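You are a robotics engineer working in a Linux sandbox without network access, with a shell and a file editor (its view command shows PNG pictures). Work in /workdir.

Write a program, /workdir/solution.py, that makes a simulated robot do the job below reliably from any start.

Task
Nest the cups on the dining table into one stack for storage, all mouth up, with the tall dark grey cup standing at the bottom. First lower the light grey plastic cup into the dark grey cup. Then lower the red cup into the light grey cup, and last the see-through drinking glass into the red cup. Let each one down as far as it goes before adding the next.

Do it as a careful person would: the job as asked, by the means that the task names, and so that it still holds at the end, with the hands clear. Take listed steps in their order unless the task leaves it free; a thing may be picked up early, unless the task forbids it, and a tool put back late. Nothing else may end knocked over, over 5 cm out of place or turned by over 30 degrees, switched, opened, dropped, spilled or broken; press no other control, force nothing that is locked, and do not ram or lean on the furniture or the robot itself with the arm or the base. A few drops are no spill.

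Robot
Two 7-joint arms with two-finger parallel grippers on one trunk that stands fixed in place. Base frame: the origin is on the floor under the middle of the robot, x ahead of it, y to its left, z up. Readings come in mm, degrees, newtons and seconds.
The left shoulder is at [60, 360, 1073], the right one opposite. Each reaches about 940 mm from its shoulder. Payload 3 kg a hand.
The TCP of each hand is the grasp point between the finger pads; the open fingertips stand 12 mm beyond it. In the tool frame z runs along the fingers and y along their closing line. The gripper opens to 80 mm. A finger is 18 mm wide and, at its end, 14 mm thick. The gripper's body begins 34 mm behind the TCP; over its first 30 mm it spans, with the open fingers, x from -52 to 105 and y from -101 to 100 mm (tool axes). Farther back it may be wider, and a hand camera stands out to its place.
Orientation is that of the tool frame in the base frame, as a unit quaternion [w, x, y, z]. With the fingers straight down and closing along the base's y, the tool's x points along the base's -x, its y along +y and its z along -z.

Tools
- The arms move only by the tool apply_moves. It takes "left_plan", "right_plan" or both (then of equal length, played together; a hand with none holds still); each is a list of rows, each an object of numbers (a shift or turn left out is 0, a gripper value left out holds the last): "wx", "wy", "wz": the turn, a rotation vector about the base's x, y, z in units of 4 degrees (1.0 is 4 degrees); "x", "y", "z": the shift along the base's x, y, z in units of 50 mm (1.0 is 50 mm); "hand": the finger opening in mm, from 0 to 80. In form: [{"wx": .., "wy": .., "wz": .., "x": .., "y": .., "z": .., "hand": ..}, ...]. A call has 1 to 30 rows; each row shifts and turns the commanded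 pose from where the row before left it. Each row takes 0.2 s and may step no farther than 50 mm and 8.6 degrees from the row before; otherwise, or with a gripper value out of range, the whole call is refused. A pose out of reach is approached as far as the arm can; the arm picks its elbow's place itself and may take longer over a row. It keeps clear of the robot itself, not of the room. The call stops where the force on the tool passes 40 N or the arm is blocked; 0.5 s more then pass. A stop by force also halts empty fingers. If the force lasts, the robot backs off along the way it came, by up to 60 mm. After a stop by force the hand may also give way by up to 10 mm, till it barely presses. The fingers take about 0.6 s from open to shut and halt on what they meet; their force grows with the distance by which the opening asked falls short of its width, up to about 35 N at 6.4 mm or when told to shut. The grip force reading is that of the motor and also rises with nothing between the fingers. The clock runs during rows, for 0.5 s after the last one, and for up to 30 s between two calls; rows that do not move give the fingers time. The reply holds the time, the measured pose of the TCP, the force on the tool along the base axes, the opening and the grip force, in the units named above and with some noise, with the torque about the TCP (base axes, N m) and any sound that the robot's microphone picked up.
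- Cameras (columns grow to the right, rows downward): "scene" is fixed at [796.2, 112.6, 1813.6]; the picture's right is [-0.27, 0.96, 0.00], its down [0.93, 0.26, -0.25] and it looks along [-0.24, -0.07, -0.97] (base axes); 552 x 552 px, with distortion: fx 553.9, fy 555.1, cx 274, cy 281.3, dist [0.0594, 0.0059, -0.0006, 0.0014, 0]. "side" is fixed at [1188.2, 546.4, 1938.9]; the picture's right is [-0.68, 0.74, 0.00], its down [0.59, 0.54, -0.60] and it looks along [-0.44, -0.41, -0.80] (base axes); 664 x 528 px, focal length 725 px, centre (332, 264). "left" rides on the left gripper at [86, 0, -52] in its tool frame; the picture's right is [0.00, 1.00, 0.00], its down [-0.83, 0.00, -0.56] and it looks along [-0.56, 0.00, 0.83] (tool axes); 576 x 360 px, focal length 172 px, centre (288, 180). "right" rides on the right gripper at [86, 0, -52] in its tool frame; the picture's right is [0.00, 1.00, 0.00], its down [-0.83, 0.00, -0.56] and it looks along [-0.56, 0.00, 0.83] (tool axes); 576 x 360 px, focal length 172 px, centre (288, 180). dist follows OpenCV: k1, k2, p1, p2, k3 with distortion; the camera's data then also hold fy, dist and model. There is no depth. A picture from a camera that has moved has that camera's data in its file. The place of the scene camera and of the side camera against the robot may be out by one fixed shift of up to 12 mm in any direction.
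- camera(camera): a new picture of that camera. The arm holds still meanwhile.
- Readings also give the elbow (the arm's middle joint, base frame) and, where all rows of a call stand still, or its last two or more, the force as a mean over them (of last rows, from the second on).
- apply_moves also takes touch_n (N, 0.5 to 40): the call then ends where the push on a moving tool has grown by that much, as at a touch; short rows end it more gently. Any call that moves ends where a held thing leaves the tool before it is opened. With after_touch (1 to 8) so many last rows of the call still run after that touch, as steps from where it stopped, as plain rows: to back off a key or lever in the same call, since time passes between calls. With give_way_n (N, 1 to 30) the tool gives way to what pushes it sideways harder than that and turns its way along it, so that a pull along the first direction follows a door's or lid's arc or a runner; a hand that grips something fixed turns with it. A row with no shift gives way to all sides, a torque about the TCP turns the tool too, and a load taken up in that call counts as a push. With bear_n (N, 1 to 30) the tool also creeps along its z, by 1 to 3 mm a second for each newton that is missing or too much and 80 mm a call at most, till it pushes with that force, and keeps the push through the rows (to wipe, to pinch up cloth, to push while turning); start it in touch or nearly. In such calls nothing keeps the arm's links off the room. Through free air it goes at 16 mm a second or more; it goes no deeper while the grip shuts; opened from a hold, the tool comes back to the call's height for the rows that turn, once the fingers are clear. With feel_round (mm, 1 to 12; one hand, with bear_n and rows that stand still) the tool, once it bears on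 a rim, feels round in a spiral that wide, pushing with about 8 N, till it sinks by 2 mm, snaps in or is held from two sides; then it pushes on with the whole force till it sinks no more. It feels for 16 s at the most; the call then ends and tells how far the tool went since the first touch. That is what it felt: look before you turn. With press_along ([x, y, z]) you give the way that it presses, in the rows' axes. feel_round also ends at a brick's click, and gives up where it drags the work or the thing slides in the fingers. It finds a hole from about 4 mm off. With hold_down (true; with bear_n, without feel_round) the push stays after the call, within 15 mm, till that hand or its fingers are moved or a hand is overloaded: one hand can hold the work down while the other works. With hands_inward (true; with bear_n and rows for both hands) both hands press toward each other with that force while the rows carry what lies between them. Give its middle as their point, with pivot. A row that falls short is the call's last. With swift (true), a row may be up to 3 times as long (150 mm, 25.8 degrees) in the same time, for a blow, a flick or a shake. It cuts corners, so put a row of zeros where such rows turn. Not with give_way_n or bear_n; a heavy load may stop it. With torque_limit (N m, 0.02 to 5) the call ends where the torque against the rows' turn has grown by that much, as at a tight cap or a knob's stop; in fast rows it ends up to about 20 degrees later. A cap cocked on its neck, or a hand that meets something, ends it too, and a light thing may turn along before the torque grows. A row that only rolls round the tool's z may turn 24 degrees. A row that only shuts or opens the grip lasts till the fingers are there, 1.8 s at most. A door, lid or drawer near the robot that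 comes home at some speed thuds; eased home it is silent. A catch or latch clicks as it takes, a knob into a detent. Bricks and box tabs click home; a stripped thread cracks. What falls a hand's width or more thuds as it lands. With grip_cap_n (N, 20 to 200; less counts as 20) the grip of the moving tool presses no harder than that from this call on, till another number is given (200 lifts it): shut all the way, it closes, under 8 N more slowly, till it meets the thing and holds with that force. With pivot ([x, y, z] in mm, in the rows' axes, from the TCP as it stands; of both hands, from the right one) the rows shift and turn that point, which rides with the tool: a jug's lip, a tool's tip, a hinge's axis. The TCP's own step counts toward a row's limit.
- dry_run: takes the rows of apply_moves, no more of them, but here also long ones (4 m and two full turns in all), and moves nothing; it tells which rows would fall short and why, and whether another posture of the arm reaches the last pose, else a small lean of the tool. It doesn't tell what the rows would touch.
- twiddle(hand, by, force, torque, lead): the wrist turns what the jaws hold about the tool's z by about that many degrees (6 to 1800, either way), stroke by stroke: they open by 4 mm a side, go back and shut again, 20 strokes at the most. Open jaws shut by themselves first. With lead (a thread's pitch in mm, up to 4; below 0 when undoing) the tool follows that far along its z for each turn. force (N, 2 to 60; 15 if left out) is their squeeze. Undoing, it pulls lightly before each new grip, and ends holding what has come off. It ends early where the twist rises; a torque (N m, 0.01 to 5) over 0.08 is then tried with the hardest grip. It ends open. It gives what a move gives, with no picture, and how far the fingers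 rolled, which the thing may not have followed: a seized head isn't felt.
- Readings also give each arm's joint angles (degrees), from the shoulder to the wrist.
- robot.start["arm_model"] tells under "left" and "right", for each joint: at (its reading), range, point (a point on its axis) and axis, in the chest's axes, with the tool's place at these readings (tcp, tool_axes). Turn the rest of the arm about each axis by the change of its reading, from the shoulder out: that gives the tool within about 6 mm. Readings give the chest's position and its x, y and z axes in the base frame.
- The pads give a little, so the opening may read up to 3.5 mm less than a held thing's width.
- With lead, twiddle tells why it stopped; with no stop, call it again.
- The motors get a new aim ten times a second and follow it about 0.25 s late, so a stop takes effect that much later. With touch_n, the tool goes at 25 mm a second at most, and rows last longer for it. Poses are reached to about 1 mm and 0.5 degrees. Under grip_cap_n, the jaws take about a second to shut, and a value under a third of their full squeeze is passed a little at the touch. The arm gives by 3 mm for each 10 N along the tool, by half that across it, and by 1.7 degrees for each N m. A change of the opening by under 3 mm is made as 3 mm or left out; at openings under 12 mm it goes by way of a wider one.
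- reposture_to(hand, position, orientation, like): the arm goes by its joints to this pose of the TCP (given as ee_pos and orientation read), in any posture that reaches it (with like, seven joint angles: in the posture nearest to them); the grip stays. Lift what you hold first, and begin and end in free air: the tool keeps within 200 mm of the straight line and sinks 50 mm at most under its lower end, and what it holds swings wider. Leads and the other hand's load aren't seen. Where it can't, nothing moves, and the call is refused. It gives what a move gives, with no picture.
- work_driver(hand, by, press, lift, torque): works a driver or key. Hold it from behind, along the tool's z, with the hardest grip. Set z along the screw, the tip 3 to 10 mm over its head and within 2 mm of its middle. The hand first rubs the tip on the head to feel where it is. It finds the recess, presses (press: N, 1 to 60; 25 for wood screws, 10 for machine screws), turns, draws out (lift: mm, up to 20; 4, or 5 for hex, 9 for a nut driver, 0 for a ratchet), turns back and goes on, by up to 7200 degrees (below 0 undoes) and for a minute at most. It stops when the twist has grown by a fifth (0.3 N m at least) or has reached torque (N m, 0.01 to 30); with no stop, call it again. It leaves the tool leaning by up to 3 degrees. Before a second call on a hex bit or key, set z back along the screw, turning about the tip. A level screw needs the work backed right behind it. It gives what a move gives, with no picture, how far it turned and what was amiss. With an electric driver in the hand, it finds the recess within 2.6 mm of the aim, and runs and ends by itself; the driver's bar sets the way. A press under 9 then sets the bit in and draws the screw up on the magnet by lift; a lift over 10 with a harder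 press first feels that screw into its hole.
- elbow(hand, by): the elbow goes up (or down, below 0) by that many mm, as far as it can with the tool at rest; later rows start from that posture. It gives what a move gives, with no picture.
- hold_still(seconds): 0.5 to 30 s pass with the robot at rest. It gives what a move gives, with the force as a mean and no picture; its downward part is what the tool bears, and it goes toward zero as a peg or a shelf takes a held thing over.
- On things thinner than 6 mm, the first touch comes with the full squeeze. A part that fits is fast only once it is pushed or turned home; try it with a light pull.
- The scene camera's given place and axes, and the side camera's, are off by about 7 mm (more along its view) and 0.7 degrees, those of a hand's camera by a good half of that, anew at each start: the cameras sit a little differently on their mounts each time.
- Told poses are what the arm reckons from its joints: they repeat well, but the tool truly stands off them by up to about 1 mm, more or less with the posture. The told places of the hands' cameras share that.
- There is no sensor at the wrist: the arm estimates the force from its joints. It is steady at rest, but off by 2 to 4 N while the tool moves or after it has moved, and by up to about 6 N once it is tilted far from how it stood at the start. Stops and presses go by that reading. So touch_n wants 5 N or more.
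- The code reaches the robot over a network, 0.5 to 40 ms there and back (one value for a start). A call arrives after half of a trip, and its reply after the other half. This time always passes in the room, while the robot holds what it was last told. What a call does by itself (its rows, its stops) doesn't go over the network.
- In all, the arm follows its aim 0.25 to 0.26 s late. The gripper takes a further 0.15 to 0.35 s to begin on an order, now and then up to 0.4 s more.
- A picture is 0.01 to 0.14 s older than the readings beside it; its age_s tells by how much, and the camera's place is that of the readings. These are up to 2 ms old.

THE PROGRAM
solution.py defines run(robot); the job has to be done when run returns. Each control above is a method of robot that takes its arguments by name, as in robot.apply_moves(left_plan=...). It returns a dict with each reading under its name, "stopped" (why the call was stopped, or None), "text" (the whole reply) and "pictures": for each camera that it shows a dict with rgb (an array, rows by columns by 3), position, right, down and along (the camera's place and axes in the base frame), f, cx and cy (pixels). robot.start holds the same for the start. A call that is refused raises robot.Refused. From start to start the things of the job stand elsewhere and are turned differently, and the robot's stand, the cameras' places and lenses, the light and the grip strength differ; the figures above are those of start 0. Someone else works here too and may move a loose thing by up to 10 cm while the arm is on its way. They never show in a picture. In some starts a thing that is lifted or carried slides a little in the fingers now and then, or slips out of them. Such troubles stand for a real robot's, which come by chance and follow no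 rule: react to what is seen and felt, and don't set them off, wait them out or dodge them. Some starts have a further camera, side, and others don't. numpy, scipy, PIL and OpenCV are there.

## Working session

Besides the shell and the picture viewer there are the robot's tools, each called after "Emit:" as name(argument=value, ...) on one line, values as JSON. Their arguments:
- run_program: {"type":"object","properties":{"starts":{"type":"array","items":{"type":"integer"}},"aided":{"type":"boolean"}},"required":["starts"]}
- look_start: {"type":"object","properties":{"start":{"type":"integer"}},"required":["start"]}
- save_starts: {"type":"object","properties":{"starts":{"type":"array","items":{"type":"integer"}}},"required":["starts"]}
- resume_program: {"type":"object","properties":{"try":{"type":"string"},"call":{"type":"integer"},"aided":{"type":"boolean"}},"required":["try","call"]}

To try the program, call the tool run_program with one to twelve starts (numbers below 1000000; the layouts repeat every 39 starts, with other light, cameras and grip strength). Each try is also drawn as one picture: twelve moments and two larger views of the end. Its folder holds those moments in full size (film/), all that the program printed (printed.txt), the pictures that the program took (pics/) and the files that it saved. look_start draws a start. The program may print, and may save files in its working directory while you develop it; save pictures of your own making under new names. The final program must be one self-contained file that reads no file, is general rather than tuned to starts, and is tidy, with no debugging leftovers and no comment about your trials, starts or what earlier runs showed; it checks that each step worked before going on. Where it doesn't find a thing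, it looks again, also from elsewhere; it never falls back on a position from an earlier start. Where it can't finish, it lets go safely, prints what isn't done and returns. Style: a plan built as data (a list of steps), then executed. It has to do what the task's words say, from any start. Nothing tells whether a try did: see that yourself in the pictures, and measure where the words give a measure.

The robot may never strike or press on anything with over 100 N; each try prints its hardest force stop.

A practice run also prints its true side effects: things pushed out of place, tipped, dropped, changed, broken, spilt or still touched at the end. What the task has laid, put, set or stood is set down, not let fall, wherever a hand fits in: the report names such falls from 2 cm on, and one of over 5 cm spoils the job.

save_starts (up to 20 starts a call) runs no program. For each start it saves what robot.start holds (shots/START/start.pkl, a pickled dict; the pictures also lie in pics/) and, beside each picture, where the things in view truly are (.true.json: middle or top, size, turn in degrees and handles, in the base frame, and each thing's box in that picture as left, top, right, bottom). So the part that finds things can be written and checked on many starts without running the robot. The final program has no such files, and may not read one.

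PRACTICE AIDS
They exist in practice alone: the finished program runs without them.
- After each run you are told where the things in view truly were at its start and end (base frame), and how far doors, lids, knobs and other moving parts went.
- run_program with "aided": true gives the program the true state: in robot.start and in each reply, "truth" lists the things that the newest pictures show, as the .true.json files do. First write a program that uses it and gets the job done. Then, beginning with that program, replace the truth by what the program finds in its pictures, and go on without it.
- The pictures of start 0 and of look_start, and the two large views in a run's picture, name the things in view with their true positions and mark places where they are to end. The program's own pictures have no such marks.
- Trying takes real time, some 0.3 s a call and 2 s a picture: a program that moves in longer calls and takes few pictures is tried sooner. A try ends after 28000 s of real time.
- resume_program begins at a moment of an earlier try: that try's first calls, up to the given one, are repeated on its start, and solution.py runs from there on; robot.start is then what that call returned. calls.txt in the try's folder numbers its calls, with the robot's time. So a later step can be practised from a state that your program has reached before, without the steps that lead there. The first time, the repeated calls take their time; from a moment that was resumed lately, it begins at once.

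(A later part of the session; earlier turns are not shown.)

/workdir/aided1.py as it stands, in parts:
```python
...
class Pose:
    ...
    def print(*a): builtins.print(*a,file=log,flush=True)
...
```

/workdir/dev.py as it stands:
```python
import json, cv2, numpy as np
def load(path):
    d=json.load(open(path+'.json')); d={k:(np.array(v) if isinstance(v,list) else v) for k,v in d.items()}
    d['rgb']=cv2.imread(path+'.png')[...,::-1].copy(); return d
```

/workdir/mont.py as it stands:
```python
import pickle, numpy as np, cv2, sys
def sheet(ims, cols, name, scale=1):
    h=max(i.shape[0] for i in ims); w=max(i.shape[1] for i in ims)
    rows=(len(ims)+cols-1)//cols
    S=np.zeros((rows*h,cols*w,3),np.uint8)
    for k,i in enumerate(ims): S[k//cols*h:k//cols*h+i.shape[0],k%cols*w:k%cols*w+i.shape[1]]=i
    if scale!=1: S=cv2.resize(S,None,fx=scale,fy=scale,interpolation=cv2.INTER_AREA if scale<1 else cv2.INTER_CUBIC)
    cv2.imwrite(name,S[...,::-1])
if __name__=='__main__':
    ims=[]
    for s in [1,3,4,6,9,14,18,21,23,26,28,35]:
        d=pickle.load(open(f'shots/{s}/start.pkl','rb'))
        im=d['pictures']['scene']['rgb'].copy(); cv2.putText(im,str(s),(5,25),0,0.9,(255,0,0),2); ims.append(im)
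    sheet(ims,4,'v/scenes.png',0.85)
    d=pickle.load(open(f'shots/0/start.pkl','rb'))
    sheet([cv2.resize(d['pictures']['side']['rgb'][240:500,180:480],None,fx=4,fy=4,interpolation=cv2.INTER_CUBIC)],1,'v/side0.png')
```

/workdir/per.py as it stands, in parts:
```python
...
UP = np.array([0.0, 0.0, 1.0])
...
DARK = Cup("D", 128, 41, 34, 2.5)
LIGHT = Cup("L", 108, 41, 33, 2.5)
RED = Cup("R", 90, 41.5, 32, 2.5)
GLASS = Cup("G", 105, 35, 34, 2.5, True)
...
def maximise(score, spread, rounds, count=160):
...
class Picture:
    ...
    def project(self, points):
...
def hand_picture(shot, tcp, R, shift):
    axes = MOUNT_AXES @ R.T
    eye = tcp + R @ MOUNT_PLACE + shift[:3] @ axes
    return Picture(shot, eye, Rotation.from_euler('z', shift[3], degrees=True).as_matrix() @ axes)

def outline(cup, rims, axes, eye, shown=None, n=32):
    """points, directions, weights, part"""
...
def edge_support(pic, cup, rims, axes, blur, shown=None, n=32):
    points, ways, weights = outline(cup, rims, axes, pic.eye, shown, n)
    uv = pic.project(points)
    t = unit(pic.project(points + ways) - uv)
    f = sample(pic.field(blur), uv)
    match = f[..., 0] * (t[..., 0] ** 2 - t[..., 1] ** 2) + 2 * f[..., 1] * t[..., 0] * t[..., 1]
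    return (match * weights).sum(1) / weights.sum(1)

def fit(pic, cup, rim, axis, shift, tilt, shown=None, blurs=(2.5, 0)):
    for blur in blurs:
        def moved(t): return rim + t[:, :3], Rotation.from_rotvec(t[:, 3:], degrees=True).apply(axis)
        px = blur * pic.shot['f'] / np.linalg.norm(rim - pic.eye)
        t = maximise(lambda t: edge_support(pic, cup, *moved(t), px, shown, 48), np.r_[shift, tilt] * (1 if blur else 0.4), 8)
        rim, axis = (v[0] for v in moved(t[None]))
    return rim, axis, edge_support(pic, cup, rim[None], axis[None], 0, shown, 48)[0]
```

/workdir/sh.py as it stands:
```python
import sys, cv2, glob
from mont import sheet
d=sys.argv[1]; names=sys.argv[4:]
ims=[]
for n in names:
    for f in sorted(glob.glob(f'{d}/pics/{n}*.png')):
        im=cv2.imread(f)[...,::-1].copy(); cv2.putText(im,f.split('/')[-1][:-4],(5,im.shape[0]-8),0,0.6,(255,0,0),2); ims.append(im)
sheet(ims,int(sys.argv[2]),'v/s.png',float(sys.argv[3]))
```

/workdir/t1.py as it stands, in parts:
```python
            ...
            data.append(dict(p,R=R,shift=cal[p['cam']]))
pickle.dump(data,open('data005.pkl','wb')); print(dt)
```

```bash
cd /workdir && python3 sh.py runs/005_start3 3 0.9 0 && ls runs/005_start3 runs/005_start3/pics | head -80 && cat runs/005_start3/log.txt | cut -c1-190 | head -70
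```

```text
runs/005_start3:
calls.txt
film
film.png
log.txt
pics
printed.txt
solution.py

runs/005_start3/pics:
000_left.json
000_left.png
000_right.json
000_right.png
000_scene.json
000_scene.png
000_side.json
000_side.png
007_left.json
007_left.png
009_left.json
009_left.png
014_left.json
014_left.png
016_left.json
016_left.png
018_left.json
018_left.png
021_left.json
021_left.png
028_left.json
028_left.png
032_left.json
032_left.png
035_left.json
035_left.png
038_left.json
038_left.png
042_left.json
042_left.png
045_left.json
045_left.png
047_left.json
047_left.png
049_left.json
049_left.png
058_left.json
058_left.png
061_left.json
061_left.png
066_right.json
066_right.png
069_right.json
069_right.png
074_right.json
074_right.png
076_right.json
076_right.png
079_right.json
079_right.png
081_right.json
081_right.png
091_right.json
091_right.png
095_right.json
095_right.png
097_scene.json
097_scene.png
 L[654, 67, 868]t0 D[515, 132, 888]t0 R[711, 221, 850]t0 G[778, -31, 865]t0
   2.2 l park [422.6, 529.5, 1183.5] [0.3, 0.4, 0.0] 80.0 0.1   L[654, 67, 868]t0 D[515, 132, 888]t0 R[711, 221, 850]t0 G[778, -31, 865]t0 
   5.7 r park [423.0, -528.5, 1183.1] [0.5, 0.7, -0.5] 80.0 0.1   L[654, 67, 868]t0 D[515, 132, 888]t0 R[711, 221, 850]t0 G[778, -31, 865]t0 
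   choice 0.5 ('left', 30, 0, 1) 38 603 621 473 every row is in reach
  10.7 l high [685.9, 88.3, 958.0] [1.2, -0.8, -0.6] 32.5 0.0   L[654, 67, 868]t0 D[515, 132, 888]t0 R[711, 221, 850]t0 G[778, -31, 865]t0 
       look left  L[654, 67, 868]t0 D[515, 132, 888]t0 R[711, 221, 850]t0 G[778, -31, 865]t0
  11.8 l hover [686.0, 88.1, 907.2] [0.8, 1.8, -0.3] 32.5 0.1   L[654, 67, 868]t0 D[515, 132, 888]t0 R[711, 221, 850]t0 G[778, -31, 865]t0 
       look left  L[654, 67, 868]t0 D[515, 132, 888]t0 R[711, 221, 850]t0 G[778, -31, 865]t0
  14.4 l down [686.0, 88.8, 855.4] [1.1, -0.6, 0.3] 32.5 0.1   L[654, 67, 868]t0 D[515, 132, 888]t0 R[711, 221, 850]t0 G[778, -31, 865]t0 
  15.5 l shut [686.0, 88.8, 855.6] [1.0, -0.8, 0.4] 2.9 29.0   L[656, 66, 868]t0 D[515, 132, 888]t0 R[711, 221, 850]t0 G[778, -31, 865]t0 
  16.6 l lift20 [686.7, 88.8, 876.5] [0.1, 0.6, -2.0] 2.9 28.9   L[657, 65, 889]t0 D[515, 132, 888]t0 R[711, 221, 850]t0 G[778, -31, 865]t0 
       look left  L[657, 65, 889]t0 D[515, 132, 888]t0 R[711, 221, 850]t0 G[778, -31, 865]t0
  18.4 l lift [686.5, 88.5, 1008.6] [1.1, -0.3, -0.8] 2.9 28.9   L[656, 65, 1021]t0 D[515, 132, 888]t0 R[711, 221, 850]t0 G[778, -31, 865]t0 
       look left  L[656, 65, 1021]t0 D[515, 132, 888]t0 R[711, 221, 850]t0 G[778, -31, 865]t0
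  20.3 l carry [545.1, 156.4, 1008.0] [0.9, 1.1, -0.4] 2.9 29.1   L[515, 133, 1020]t0 D[515, 132, 888]t0 R[711, 221, 850]t0 G[778, -31, 865]t0 
       look left  L[515, 133, 1020]t0 D[515, 132, 888]t0 R[711, 221, 850]t0 G[778, -31, 865]t0
  22.8 l enter [545.7, 156.2, 958.6] [0.7, 0.5, -1.1] 2.9 29.1   L[516, 133, 971]t0 D[515, 132, 888]t0 R[711, 221, 850]t0 G[778, -31, 865]t0 
       look left  L[516, 133, 971]t0 D[515, 132, 888]t0 R[711, 221, 850]t0 G[778, -31, 865]t0
  26.8 l seat [545.9, 155.9, 928.5] [1.0, 0.7, 1.2] 2.9 29.4 stopped in row 17 (left hand): the force on the tool changed by as muc  L[516, 133, 941]t0 D[516, 133, 888]t0 R[711, 221, 850]t0 
  28.1 l push [546.2, 155.9, 928.5] [0.7, 1.4, 5.5] 2.9 29.2   L[516, 133, 941]t0 D[516, 133, 888]t0 R[711, 221, 850]t0 G[778, -31, 865]t0 
  29.4 l push [546.1, 156.1, 928.3] [0.7, 1.1, 9.0] 2.9 28.7   L[516, 133, 941]t0 D[516, 133, 888]t0 R[711, 221, 850]t0 G[778, -31, 865]t0 
  30.7 l push [546.4, 156.2, 928.1] [0.5, 1.5, 13.0] 2.9 29.4   L[516, 133, 941]t0 D[516, 133, 888]t0 R[711, 221, 850]t0 G[778, -31, 865]t0 
  31.6 l ease [546.2, 156.3, 928.1] [1.0, 0.6, 7.1] 2.9 29.2   L[516, 133, 941]t0 D[516, 133, 888]t0 R[711, 221, 850]t0 G[778, -31, 865]t0 
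       look left  L[516, 133, 941]t0 D[516, 133, 888]t0 R[711, 221, 850]t0 G[778, -31, 865]t0
  33.1 l open [546.1, 156.3, 928.1] [1.0, 0.7, 1.0] 25.8 0.1   L[516, 133, 941]t0 D[516, 133, 888]t0 R[711, 221, 850]t0 G[778, -31, 865]t0 
  34.5 l away [545.6, 155.6, 979.7] [0.5, -0.3, -2.0] 25.8 0.0   L[516, 133, 941]t0 D[516, 133, 888]t0 R[711, 221, 850]t0 G[778, -31, 865]t0 
   short 3.5 [12.5, 4.1, 9.5, 127.4, 3.7, 50.9, -36.7]
       look left  L[516, 133, 941]t0 D[516, 133, 888]t0 R[711, 221, 850]t0 G[778, -31, 865]t0
   choice 0.4 ('left', 30, 0, 1) 98 611 637 477 every row is in reach
  36.7 l high [737.2, 251.0, 1010.6] [0.7, -0.1, 1.2] 31.7 0.0   L[516, 133, 941]t0 D[516, 133, 888]t0 R[711, 221, 850]t0 G[778, -31, 865]t0 
       look left  L[516, 133, 941]t0 D[516, 133, 888]t0 R[711, 221, 850]t0 G[778, -31, 865]t0
  38.2 l hover [737.1, 249.8, 891.6] [0.4, -0.1, -0.7] 31.7 0.0   L[516, 133, 941]t0 D[516, 133, 888]t0 R[711, 221, 850]t0 G[778, -31, 865]t0 
       look left  L[516, 133, 941]t0 D[516, 133, 888]t0 R[711, 221, 850]t0 G[778, -31, 865]t0
  40.8 l down [736.9, 249.8, 839.1] [1.1, 0.0, 1.0] 31.7 0.0   L[516, 133, 941]t0 D[516, 133, 888]t0 R[711, 221, 850]t0 G[778, -31, 865]t0 
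  41.9 l shut [737.0, 249.7, 839.5] [1.0, 0.2, 1.7] 5.1 29.1   L[516, 133, 941]t0 D[516, 133, 888]t0 R[711, 221, 850]t0 G[778, -31, 865]t0 
  43.0 l lift20 [737.1, 251.2, 859.6] [2.4, -0.3, -0.9] 5.1 29.5   L[516, 133, 941]t0 D[516, 133, 888]t0 R[711, 223, 870]t1 G[778, -31, 865]t0 
       look left  L[516, 133, 941]t0 D[516, 133, 888]t0 R[711, 223, 870]t1 G[778, -31, 865]t0
  45.1 l lift [736.9, 250.1, 1045.6] [0.7, 1.5, -1.2] 5.1 29.5   L[516, 133, 941]t0 D[516, 133, 888]t0 R[711, 222, 1056]t0 G[778, -31, 865]t0 
       look left  L[516, 133, 941]t0 D[516, 133, 888]t0 R[711, 222, 1056]t0 G[778, -31, 865]t0
  47.5 l carry [542.4, 161.1, 1045.3] [0.7, -1.2, -0.5] 5.1 28.7   L[516, 133, 941]t0 D[516, 133, 888]t0 R[516, 133, 1056]t0 G[778, -31, 865]t0 
       look left  L[516, 133, 941]t0 D[516, 133, 888]t0 R[516, 133, 1056]t0 G[778, -31, 865]t0
  50.0 l enter [542.1, 160.8, 995.9] [-0.5, 0.1, -0.9] 5.1 29.0   L[516, 133, 941]t0 D[516, 133, 888]t0 R[516, 133, 1006]t0 G[778, -31, 865]t0 
       look left  L[516, 133, 941]t0 D[516, 133, 888]t0 R[516, 133, 1006]t0 G[778, -31, 865]t0
  53.5 l seat [542.1, 160.9, 972.3] [1.4, 0.8, -1.2] 5.1 28.7 stopped in row 15 (left hand): the force on the tool changed by as muc  L[516, 133, 940]t0 D[516, 133, 888]t0 R[516, 133, 983]t0
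  54.8 l push [542.3, 161.0, 972.1] [0.8, 1.2, 2.7] 5.1 28.2   L[516, 133, 940]t0 D[516, 133, 888]t0 R[516, 133, 983]t0 G[778, -31, 865]t0 
  56.1 l push [542.5, 161.1, 972.1] [-0.2, 1.8, 6.6] 5.1 29.3   L[516, 133, 940]t0 D[516, 133, 888]t0 R[516, 133, 982]t0 G[778, -31, 865]t0 
  57.5 l push [542.6, 161.0, 972.1] [-0.3, 3.2, 11.0] 5.1 28.6   L[516, 133, 940]t0 D[516, 133, 888]t0 R[516, 133, 982]t0 G[778, -31, 865]t0 
  58.8 l push [543.5, 161.0, 971.8] [-0.8, 3.1, 12.9] 5.1 29.3   L[516, 133, 940]t0 D[516, 133, 888]t0 R[517, 133, 982]t0 G[778, -31, 865]t0 
  59.7 l ease [543.0, 160.9, 971.8] [-0.1, 3.0, 9.0] 5.1 28.7   L[516, 132, 940]t0 D[516, 132, 888]t0 R[516, 133, 982]t0 G[778, -31, 865]t0 
       look left  L[516, 132, 940]t0 D[516, 132, 888]t0 R[516, 133, 982]t0 G[778, -31, 865]t0
  61.2 l open [543.0, 161.0, 971.8] [0.5, 1.0, -1.4] 26.0 0.0   L[516, 133, 940]t0 D[516, 133, 888]t0 R[516, 133, 982]t0 G[778, -31, 865]t0 
  62.5 l away [542.3, 161.1, 1021.5] [0.8, 0.9, 0.1] 26.0 0.2   L[516, 133, 940]t0 D[516, 133, 888]t0 R[516, 133, 982]t0 G[778, -31, 865]t0 
   short 5.3 [11.0, -0.1, 9.8, 125.9, 6.8, 56.7, -25.3]
       look left  L[516, 133, 940]t0 D[516, 133, 888]t0 R[516, 133, 982]t0 G[778, -31, 865]t0
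  66.1 l park [421.8, 528.0, 1183.3] [0.4, 0.1, -0.3] 26.0 0.0   L[516, 133, 940]t0 D[516, 133, 888]t0 R[516, 133, 982]t0 G[778, -31, 865]t0 
   choice 3.1 ('right', 15, 20, 0) 152 641 667 555 every row is in reach
  70.8 r high [776.5, -31.6, 1051.5] [1.1, -0.7, 0.1] 80.0 0.0   L[516, 133, 940]t0 D[516, 133, 888]t0 R[516, 133, 982]t0 G[778, -31, 865]t0 
       look right  L[516, 133, 940]t0 D[516, 133, 888]t0 R[516, 133, 982]t0 G[778, -31, 865]t0
  72.5 r hover [778.6, -31.0, 904.1] [0.3, -0.6, -0.3] 80.0 0.0   L[516, 133, 940]t0 D[516, 133, 888]t0 R[516, 133, 982]t0 G[778, -31, 865]t0 
       look right  L[516, 133, 940]t0 D[516, 133, 888]t0 R[516, 133, 982]t0 G[778, -31, 865]t0
  75.1 r down [777.7, -31.5, 853.1] [0.6, -0.5, -1.0] 80.0 0.1   L[516, 133, 940]t0 D[516, 133, 888]t0 R[516, 133, 982]t0 G[778, -31, 865]t0 
  76.7 r shut [777.9, -31.0, 852.9] [1.1, -0.8, -1.1] 68.6 28.6   L[516, 133, 940]t0 D[516, 133, 888]t0 R[516, 133, 982]t0 G[778, -31, 865]t0 
  78.0 r lift20 [778.4, -30.9, 875.5] [0.1, 0.0, 1.3] 67.8 26.8   L[516, 133, 940]t0 D[516, 133, 888]t0 R[516, 133, 982]t0 G[778, -31, 865]t0 
       look right  L[516, 133, 940]t0 D[516, 133, 888]t0 R[516, 133, 982]t0 G[778, -31, 865]t0
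  80.3 r lift [777.6, -31.4, 1097.9] [1.1, 0.5, -3.1] 67.6 29.6   L[516, 133, 940]t0 D[516, 133, 888]t0 R[516, 133, 982]t0 G[777, -32, 1087]t0 
       look right  L[516, 133, 940]t0 D[516, 133, 888]t0 R[516, 133, 982]t0 G[777, -32, 1087]t0
  83.4 r carry [517.1, 133.5, 1122.9] [1.4, -0.2, -1.9] 67.6 28.9   L[516, 133, 940]t0 D[516, 133, 888]t0 R[516, 133, 982]t0 G[517, 133, 1112]t1 
       look right  L[516, 133, 940]t0 D[516, 133, 888]t0 R[516, 133, 982]t0 G[517, 133, 1112]t1
  86.0 r enter [516.4, 134.4, 1072.3] [0.3, 1.6, -1.2] 67.6 28.7   L[516, 133, 940]t0 D[516, 133, 888]t0 R[516, 133, 982]t0 G[516, 134, 1062]t1 
       look right  L[516, 133, 940]t0 D[516, 133, 888]t0 R[516, 133, 982]t0 G[516, 134, 1062]t1
```

View /workdir/v/s.png

```text
read_image /workdir/v/s.png failed: ret.returncode=1, ret.stderr=b'convert: the picture is 1793x4968 pixels; each side may be at most 4096\n'
```

```bash
cd /workdir && python3 sh.py runs/005_start3 3 1.0 007 009 018 032 035 038 047 066 069 076 079 095
```

```text
(no output)
```

View /workdir/v/s.png

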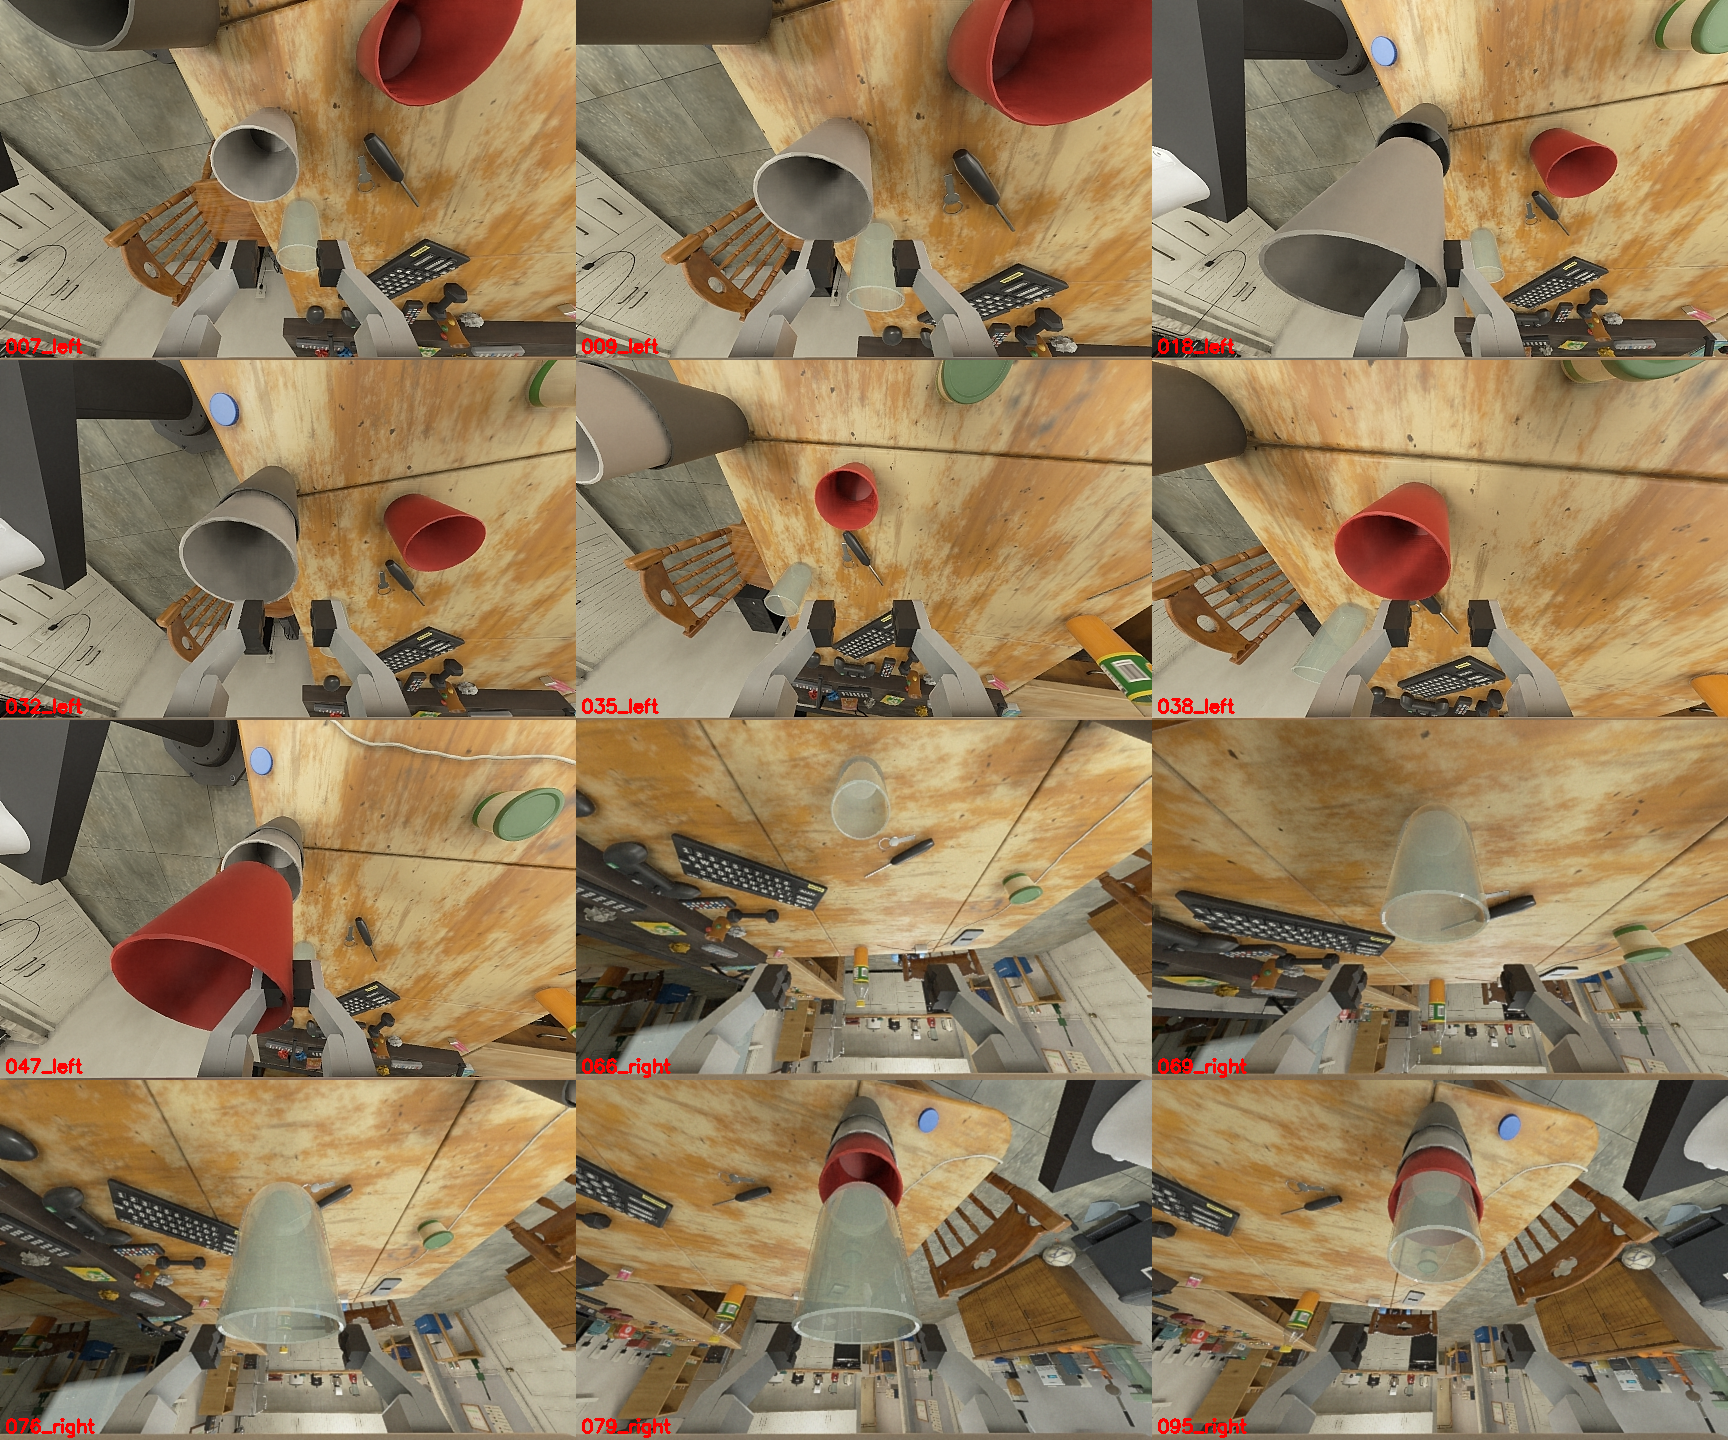

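```bash
cd /workdir && cat > t2.py <<'EOF'
import pickle, numpy as np, time
from dev import load
from per import *
D=pickle.load(open('data005.pkl','rb'))
print(len(D), D[0])
cups={c.name:c for c in (DARK,LIGHT,RED,GLASS)}
items={k:[] for k in cups}
for d in D:
    if d['cam']=='scene' or d['tag'] not in('high','hover'): continue
    pic=hand_picture(load(d['file']),d['tcp'],d['R'],d['shift'])
    for k,(p,t) in d['truth'].items():
        c=cups[k]
        if abs(p[2]-760-c.height)>2 or t>1: continue
        if k=='D' and d['truth']['L'][0][2]>900: continue
        uv=pic.project(p[None])[0]
        if not(60<uv[0]<516 and 40<uv[1]<215): continue
        if np.linalg.norm(p-pic.eye)>300: continue
        items[k].append((pic,np.r_[p[:2],760+c.height],d))
        pic.lab=None
for k,c in cups.items():
    it=items[k][:24]; print(k,len(items[k]))
    if not it: continue
    for rnd in range(3):
        fits=[]
        for pic,p,d in it:
            r,a,s=fit(pic,c,p,UP,(3,3,0.001),(0.001,)*3); fits.append((r,s))
        E=np.array([f[0]-i[1] for f,i in zip(fits,it)])
        print('  err mean',E.mean(0).round(2),'sd',E.std(0).round(2),'max',abs(E).max(0).round(1),'score',np.mean([f[1] for f in fits]).round(3),np.min([f[1] for f in fits]).round(3))
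        def sc(t): return np.array([np.mean([edge_support(i[0],replace(c,mouth=c.mouth+v[0],foot=c.foot+v[1],wall=c.wall+v[2]),f[0][None],UP[None],0)[0] for f,i in zip(fits,it)]) for v in t])
        v=maximise(sc,(.5,.7,.4),3,60); c=replace(c,mouth=c.mouth+v[0],foot=c.foot+v[1],wall=c.wall+v[2]); print('  ',c)
EOF
time python3 t2.py
```

```text
300 {'tag': 'high', 'tcp': array([692. ,  14.3, 958.3]), 'op': 31.7, 'file': 'runs/005_start1/pics/007_right', 'cam': 'right', 'truth': {'L': (array([725.,  35., 868.]), 0), 'D': (array([582.,  88., 888.]), 0), 'R': (array([748., 182., 850.]), 0), 'G': (array([835., -49., 865.]), 0)}, 'R': array([[ 0.5125044 , -0.8559    ,  0.0678724 ],
       [-0.85875098, -0.5114    ,  0.03519842],
       [ 0.00460472, -0.0763    , -0.99698844]]), 'shift': array([-4.52218472,  1.94311704, -3.30202254,  0.25607655])}
D 1
  err mean [-0.02 -1.5  -0.  ] sd [0. 0. 0.] max [0.  1.5 0. ] score 0.524 0.524
   Cup(name='D', height=128, mouth=np.float64(41.574700884580714), foot=np.float64(32.95230984685661), wall=np.float64(2.765641354715577), clear=False)
  err mean [-0.01 -1.26  0.  ] sd [0. 0. 0.] max [0.  1.3 0. ] score 0.669 0.669
   Cup(name='D', height=128, mouth=np.float64(41.57021556969837), foot=np.float64(32.8513223397672), wall=np.float64(2.6761671276267824), clear=False)
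  err mean [-0.   -1.24 -0.  ] sd [0. 0. 0.] max [0.  1.2 0. ] score 0.671 0.671
   Cup(name='D', height=128, mouth=np.float64(41.60719960360089), foot=np.float64(32.85795253240537), wall=np.float64(2.6972510282315567), clear=False)
L 33
  err mean [-0.29  0.85  0.  ] sd [0.6  0.92 0.  ] max [1.5 2.5 0. ] score 0.663 0.554
   Cup(name='L', height=108, mouth=np.float64(41.54679050160926), foot=np.float64(32.6523821267182), wall=np.float64(2.700142701650261), clear=False)
  err mean [-0.07  0.7   0.  ] sd [0.61 0.85 0.  ] max [1.3 2.3 0. ] score 0.734 0.62
   Cup(name='L', height=108, mouth=np.float64(41.69315486270654), foot=np.float64(32.786580299842875), wall=np.float64(2.688433178260576), clear=False)
  err mean [0.01 0.61 0.  ] sd [0.61 0.82 0.  ] max [1.2 2.2 0. ] score 0.746 0.628
   Cup(name='L', height=108, mouth=np.float64(41.76942071847418), foot=np.float64(32.8877472765868), wall=np.float64(2.7087194523134), clear=False)
R 29
  err mean [-0.1   0.61  0.  ] sd [0.72 0.76 0.  ] max [1.6 1.9 0. ] score 0.695 0.495
   Cup(name='R', height=90, mouth=np.float64(41.93611348983136), foot=np.float64(32.0163716094521), wall=np.float64(0.6301544373271426), clear=False)
  err mean [-0.24  0.59  0.  ] sd [0.74 0.86 0.  ] max [1.7 2.3 0. ] score 0.784 0.572
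   Cup(name='R', height=90, mouth=np.float64(41.59493705840288), foot=np.float64(32.43306320850057), wall=np.float64(0.043487728119025126), clear=False)
  err mean [-0.17  0.54  0.  ] sd [0.73 0.88 0.  ] max [1.6 2.2 0. ] score 0.805 0.595
   Cup(name='R', height=90, mouth=np.float64(41.56617021825917), foot=np.float64(32.47915299597577), wall=np.float64(0.038680904023660756), clear=False)
G 18
  err mean [0.57 0.38 0.  ] sd [0.77 1.04 0.  ] max [2.5 2.2 0. ] score 0.619 0.502
   Cup(name='G', height=105, mouth=np.float64(35.06683292941489), foot=np.float64(33.48881383934838), wall=np.float64(3.075047933642285), clear=True)
  err mean [ 0.36  0.55 -0.  ] sd [0.82 0.87 0.  ] max [2.3 2.  0. ] score 0.649 0.551
   Cup(name='G', height=105, mouth=np.float64(35.03958588805808), foot=np.float64(33.61457052408641), wall=np.float64(3.357379071298956), clear=True)
  err mean [ 0.3   0.47 -0.  ] sd [0.82 0.9  0.  ] max [2.2 2.  0. ] score 0.66 0.539
   Cup(name='G', height=105, mouth=np.float64(34.97049738001527), foot=np.float64(33.60883439449795), wall=np.float64(3.3443773734357465), clear=True)
real	0m19.588s
user	0m19.233s
sys	0m0.516s
```

```bash
cd /workdir && sed -i 's/^DARK = .*/DARK = Cup("D", 128, 41.8, 33, 2.7)/; s/^LIGHT = .*/LIGHT = Cup("L", 108, 41.8, 33, 2.7)/; s/^RED = .*/RED = Cup("R", 90, 41.8, 32.8, 2.7)/; s/^GLASS = .*/GLASS = Cup("G", 105, 35, 33.6, 3.3, True)/' per.py && cat > t3.py <<'EOF'
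import pickle, numpy as np, time, collections
from dev import load
from per import *
D=pickle.load(open('data005.pkl','rb'))
cups={c.name:c for c in (DARK,LIGHT,RED,GLASS)}
res=collections.defaultdict(list)
rng=np.random.default_rng(1)
for d in D:
    if d['cam']=='scene' or d['tag'] in('enter','lift20'): continue
    T=d['truth']
    k=min(T,key=lambda k:np.linalg.norm(T[k][0]-d['tcp']))
    if d['tag']=='high': k='L' if T['L'][0][2]<900 else 'R' if T['R'][0][2]<900 else 'G'
    pic=hand_picture(load(d['file']),d['tcp'],d['R'],d['shift'])
    p,t=T[k]; c=cups[k]
    held=d['tag'] in('lift','carry','ease')
    shown=None
    if d['tag'] in('ease','away'): shown=p[2]-T['DLRG'['DLRG'.index(k)-1]][0][2]
    t0=time.process_time()
    r,a,s=fit(pic,c,p+rng.normal(size=3)*2,UP,(3,3,4),(2,2,0.001) if held else (0.001,)*3,shown)
    dt=time.process_time()-t0
    cen=r-a*c.height/2+UP*c.height/2
    res[d['tag'],k].append(np.r_[cen-p,np.degrees(np.arccos(min(1,a[2])))-t,s,dt])
    if d['tag']=='carry':
        k2='DLRG'['DLRG'.index(k)-1]; p=T[k2][0]
        shown=None if k2=='D' else p[2]-T['DLRG'['DLRG'.index(k2)-1]][0][2]
        r,a,s=fit(pic,cups[k2],p+rng.normal(size=3)*(2,2,0),UP,(3,3,0.001),(0.001,)*3,shown)
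        res['target',k2].append(np.r_[r-p,0,s,dt])
np.set_printoptions(suppress=True,linewidth=200)
for k in sorted(res):
    E=np.array(res[k]); print(k,len(E),'mean',E[:,:4].mean(0).round(1),'sd',E[:,:4].std(0).round(1),'max',abs(E[:,:4]).max(0).round(1),'score',E[:,4].mean().round(2),E[:,4].min().round(2),'t',E[:,5].mean().round(3))
EOF
time python3 t3.py
```

```text
('away', 'G') 11 mean [-0.2  0.3  0.2 -0.8] sd [0.6 1.  0.4 0.6] max [1.2 2.3 0.8 2. ] score 0.73 0.6 t 0.041
('away', 'L') 12 mean [-0.2  0.4 -0.1 -0.2] sd [0.8 0.7 0.8 0.4] max [1.3 1.6 1.8 1. ] score 0.68 0.65 t 0.041
('away', 'R') 12 mean [-0.3  0.6 -0.2 -0.7] sd [0.8 0.9 0.8 0.5] max [1.9 1.9 1.7 1. ] score 0.56 0.5 t 0.04
('carry', 'G') 11 mean [ 4.5  6.1 -0.5  3.3] sd [4.6 5.8 2.9 2.1] max [13.  16.1  5.3  6.2] score 0.64 0.53 t 0.041
('carry', 'L') 12 mean [ 0.1  0.  -0.5  0. ] sd [0.5 0.5 0.5 0.4] max [1.  1.  1.2 0.7] score 0.66 0.62 t 0.047
('carry', 'R') 12 mean [ 0.4  0.  -0.5  0.2] sd [0.5 0.4 0.5 0.4] max [1.  1.1 1.7 1. ] score 0.64 0.62 t 0.049
('ease', 'G') 11 mean [4.3 4.6 0.9 1.3] sd [5.5 6.4 0.8 0.8] max [17.  22.1  2.   3. ] score 0.68 0.49 t 0.041
('ease', 'L') 12 mean [ 0.1  0.2 -0.5  0.2] sd [0.4 0.4 0.6 0.4] max [1.1 0.8 1.6 0.6] score 0.62 0.55 t 0.042
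('ease', 'R') 12 mean [ 0.4 -0.3 -0.3  0.3] sd [0.8 0.5 0.7 0.4] max [1.6 1.1 1.5 0.8] score 0.56 0.53 t 0.039
('high', 'G') 15 mean [0.8 0.4 1.3 0. ] sd [1.2 0.8 4.6 0. ] max [ 3.9  1.9 15.4  0. ] score 0.67 0.55 t 0.039
('high', 'L') 21 mean [0.1 0.5 0.4 0. ] sd [0.6 0.7 0.7 0. ] max [1.2 1.7 1.6 0. ] score 0.8 0.72 t 0.046
('high', 'R') 12 mean [-0.   0.7  2.5  0. ] sd [0.9 1.  0.8 0. ] max [1.6 2.3 4.  0. ] score 0.79 0.77 t 0.045
('hover', 'G') 13 mean [0.5 0.9 0.1 0. ] sd [2.6 1.7 0.5 0. ] max [8.9 5.  0.9 0. ] score 0.71 0.57 t 0.04
('hover', 'L') 17 mean [0.1 1.4 0.1 0. ] sd [1.5 2.6 0.8 0. ] max [4.6 9.  2.  0. ] score 0.69 0.54 t 0.046
('hover', 'R') 12 mean [ 0.2  0.3 -0.2  0. ] sd [0.4 0.6 0.6 0. ] max [0.8 1.2 1.  0. ] score 0.67 0.61 t 0.045
('lift', 'G') 11 mean [4.7 4.1 0.9 2.2] sd [3.9 4.3 1.2 1.5] max [13.  12.1  3.6  5.8] score 0.59 0.46 t 0.041
('lift', 'L') 12 mean [ 0.1  0.1 -0.6 -0. ] sd [0.5 0.6 0.5 0.4] max [1.1 1.  1.5 0.8] score 0.64 0.58 t 0.047
('lift', 'R') 12 mean [ 0.3 -0.2 -0.6  0.2] sd [0.4 0.5 0.4 0.4] max [0.7 1.2 1.3 1.3] score 0.63 0.61 t 0.048
('target', 'D') 12 mean [0.4 0.  0.  0. ] sd [0.5 1.  0.  0. ] max [1.2 2.4 0.  0. ] score 0.47 0.43 t 0.047
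('target', 'L') 12 mean [-0.   0.4  0.   0. ] sd [0.7 0.9 0.  0. ] max [1.6 1.9 0.  0. ] score 0.46 0.39 t 0.049
('target', 'R') 11 mean [0.4 0.5 0.  0. ] sd [1.  0.7 0.  0. ] max [2.3 1.8 0.  0. ] score 0.47 0.4 t 0.041
real	0m16.666s
user	0m16.475s
sys	0m0.508s
```

```bash
cd /workdir && cat > vis.py <<'EOF'
import cv2, numpy as np
from per import *
def overlay(pic, items, scale=2, crop=None):
    im=cv2.resize(pic.shot['rgb'],None,fx=scale,fy=scale,interpolation=cv2.INTER_CUBIC)
    for cup,rim,axis,shown,col in items:
        p,w,wt=outline(cup,rim[None],axis[None],pic.eye,shown,48)
        uv=pic.project(p)[0]
        for (u,v),k in zip(uv,wt[0]):
            if k>0.1 and abs(u)<5000 and abs(v)<5000: cv2.circle(im,(int(round((u+.5)*scale-.5)),int(round((v+.5)*scale-.5))),1,col,-1)
    if crop: im=im[crop[1]*scale:crop[3]*scale,crop[0]*scale:crop[2]*scale]
    return im
EOF
cat > t4.py <<'EOF'
import pickle, numpy as np
from dev import load
from per import *
from vis import overlay
from mont import sheet
D=pickle.load(open('data005.pkl','rb'))
ims=[]
for d in D:
    if d['cam']=='scene' or d['tag']!='lift': continue
    T=d['truth']; k=min(T,key=lambda k:np.linalg.norm(T[k][0]-d['tcp']))
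    if k!='G': continue
    pic=hand_picture(load(d['file']),d['tcp'],d['R'],d['shift'])
    p,t=T[k]
    r,a,s=fit(pic,GLASS,p,UP,(3,3,4),(2,2,0.001))
    print(d['file'],(r-p).round(1),a.round(3),t,s, (d['R'].T@(r-d['tcp'])).round(1),(d['R'].T@(p-d['tcp'])).round(1),d['R'][2].round(2))
    ims.append(overlay(pic,[(GLASS,p,UP,None,(0,0,255)),(GLASS,r,a,None,(255,0,0))],3,(190,70,390,330)))
sheet(ims[:6],3,'v/s.png')
EOF
python3 t4.py
```

```text
runs/005_start1/pics/094_right [ 6.4 12.5  3.1] [-0.008  0.102  0.995] 0 0.5247188104193345 [-17.5   2.5  -8.5] [ -3.6  -0.3 -10.3] [-0.34  0.   -0.94]
runs/005_start10/pics/085_right [-0.2  1.5  0.1] [-0.     0.002  1.   ] 0 0.6651911134444914 [ 6.1 -0.  -9.6] [ 6.1  1.5 -9.5] [ 0.5   0.   -0.86]
runs/005_start24/pics/088_right [ 0.1 -0.4  0.4] [-0.002 -0.009  1.   ] 0 0.7636011847988149 [ 4.7  0.3 -4.1] [ 4.4 -0.1 -3.8] [ 0.71 -0.   -0.71]
runs/005_start3/pics/076_right [ 5.9  2.9 -0.4] [-0.036 -0.012  0.999] 0 0.520669242495899 [-1.4 -1.6 12.5] [ 4.5 -0.1 10. ] [-0.34  0.   -0.94]
runs/005_start35/pics/079_right [-0.  -1.   1.4] [-0.029 -0.028  0.999] 0 0.66813839752531 [ 5.2  0.5 -4.5] [ 4.4 -0.5 -3.4] [ 0.71  0.   -0.71]
runs/005_start4/pics/078_right [11.1 13.3  0.6] [0.044 0.047 0.998] 0 0.5206045337617158 [-19.6  -2.3  -5.7] [ -3.4   0.4 -11. ] [-0.34 -0.   -0.94]
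runs/005_start5/pics/088_right [-0.1 -0.6 -0.4] [ 0.004 -0.015  1.   ] 0 0.6782331737929217 [ 6.1  0.3 -9.7] [ 6.4 -0.3 -9.9] [ 0.5  -0.   -0.86]
runs/005_start6/pics/090_right [ 5.9 11.5  1. ] [0.022 0.047 0.999] 1 0.5448489287369884 [-16.5   1.2  -7.3] [ -4.    0.  -10.8] [-0.34  0.   -0.94]
runs/005_start7/pics/087_right [8.  3.  2.2] [0.049 0.034 0.998] 1 0.5982871895553409 [-12.7  -0.7 -10.1] [ -3.9  -0.6 -10.9] [-0.34 -0.01 -0.94]
runs/005_start8/pics/079_right [14.  14.8  1.1] [0.019 0.05  0.999] 0 0.46332611277622004 [-23.1   4.4  -4.5] [ -4.   -0.2 -10.3] [-0.34 -0.   -0.94]
runs/005_start9/pics/076_right [ 4.8  2.6 -0.7] [-0.013  0.001  1.   ] 0 0.4910849679085021 [-5.7 -1.6 -8.8] [ -0.8   0.3 -10.4] [-0.17  0.01 -0.98]
```

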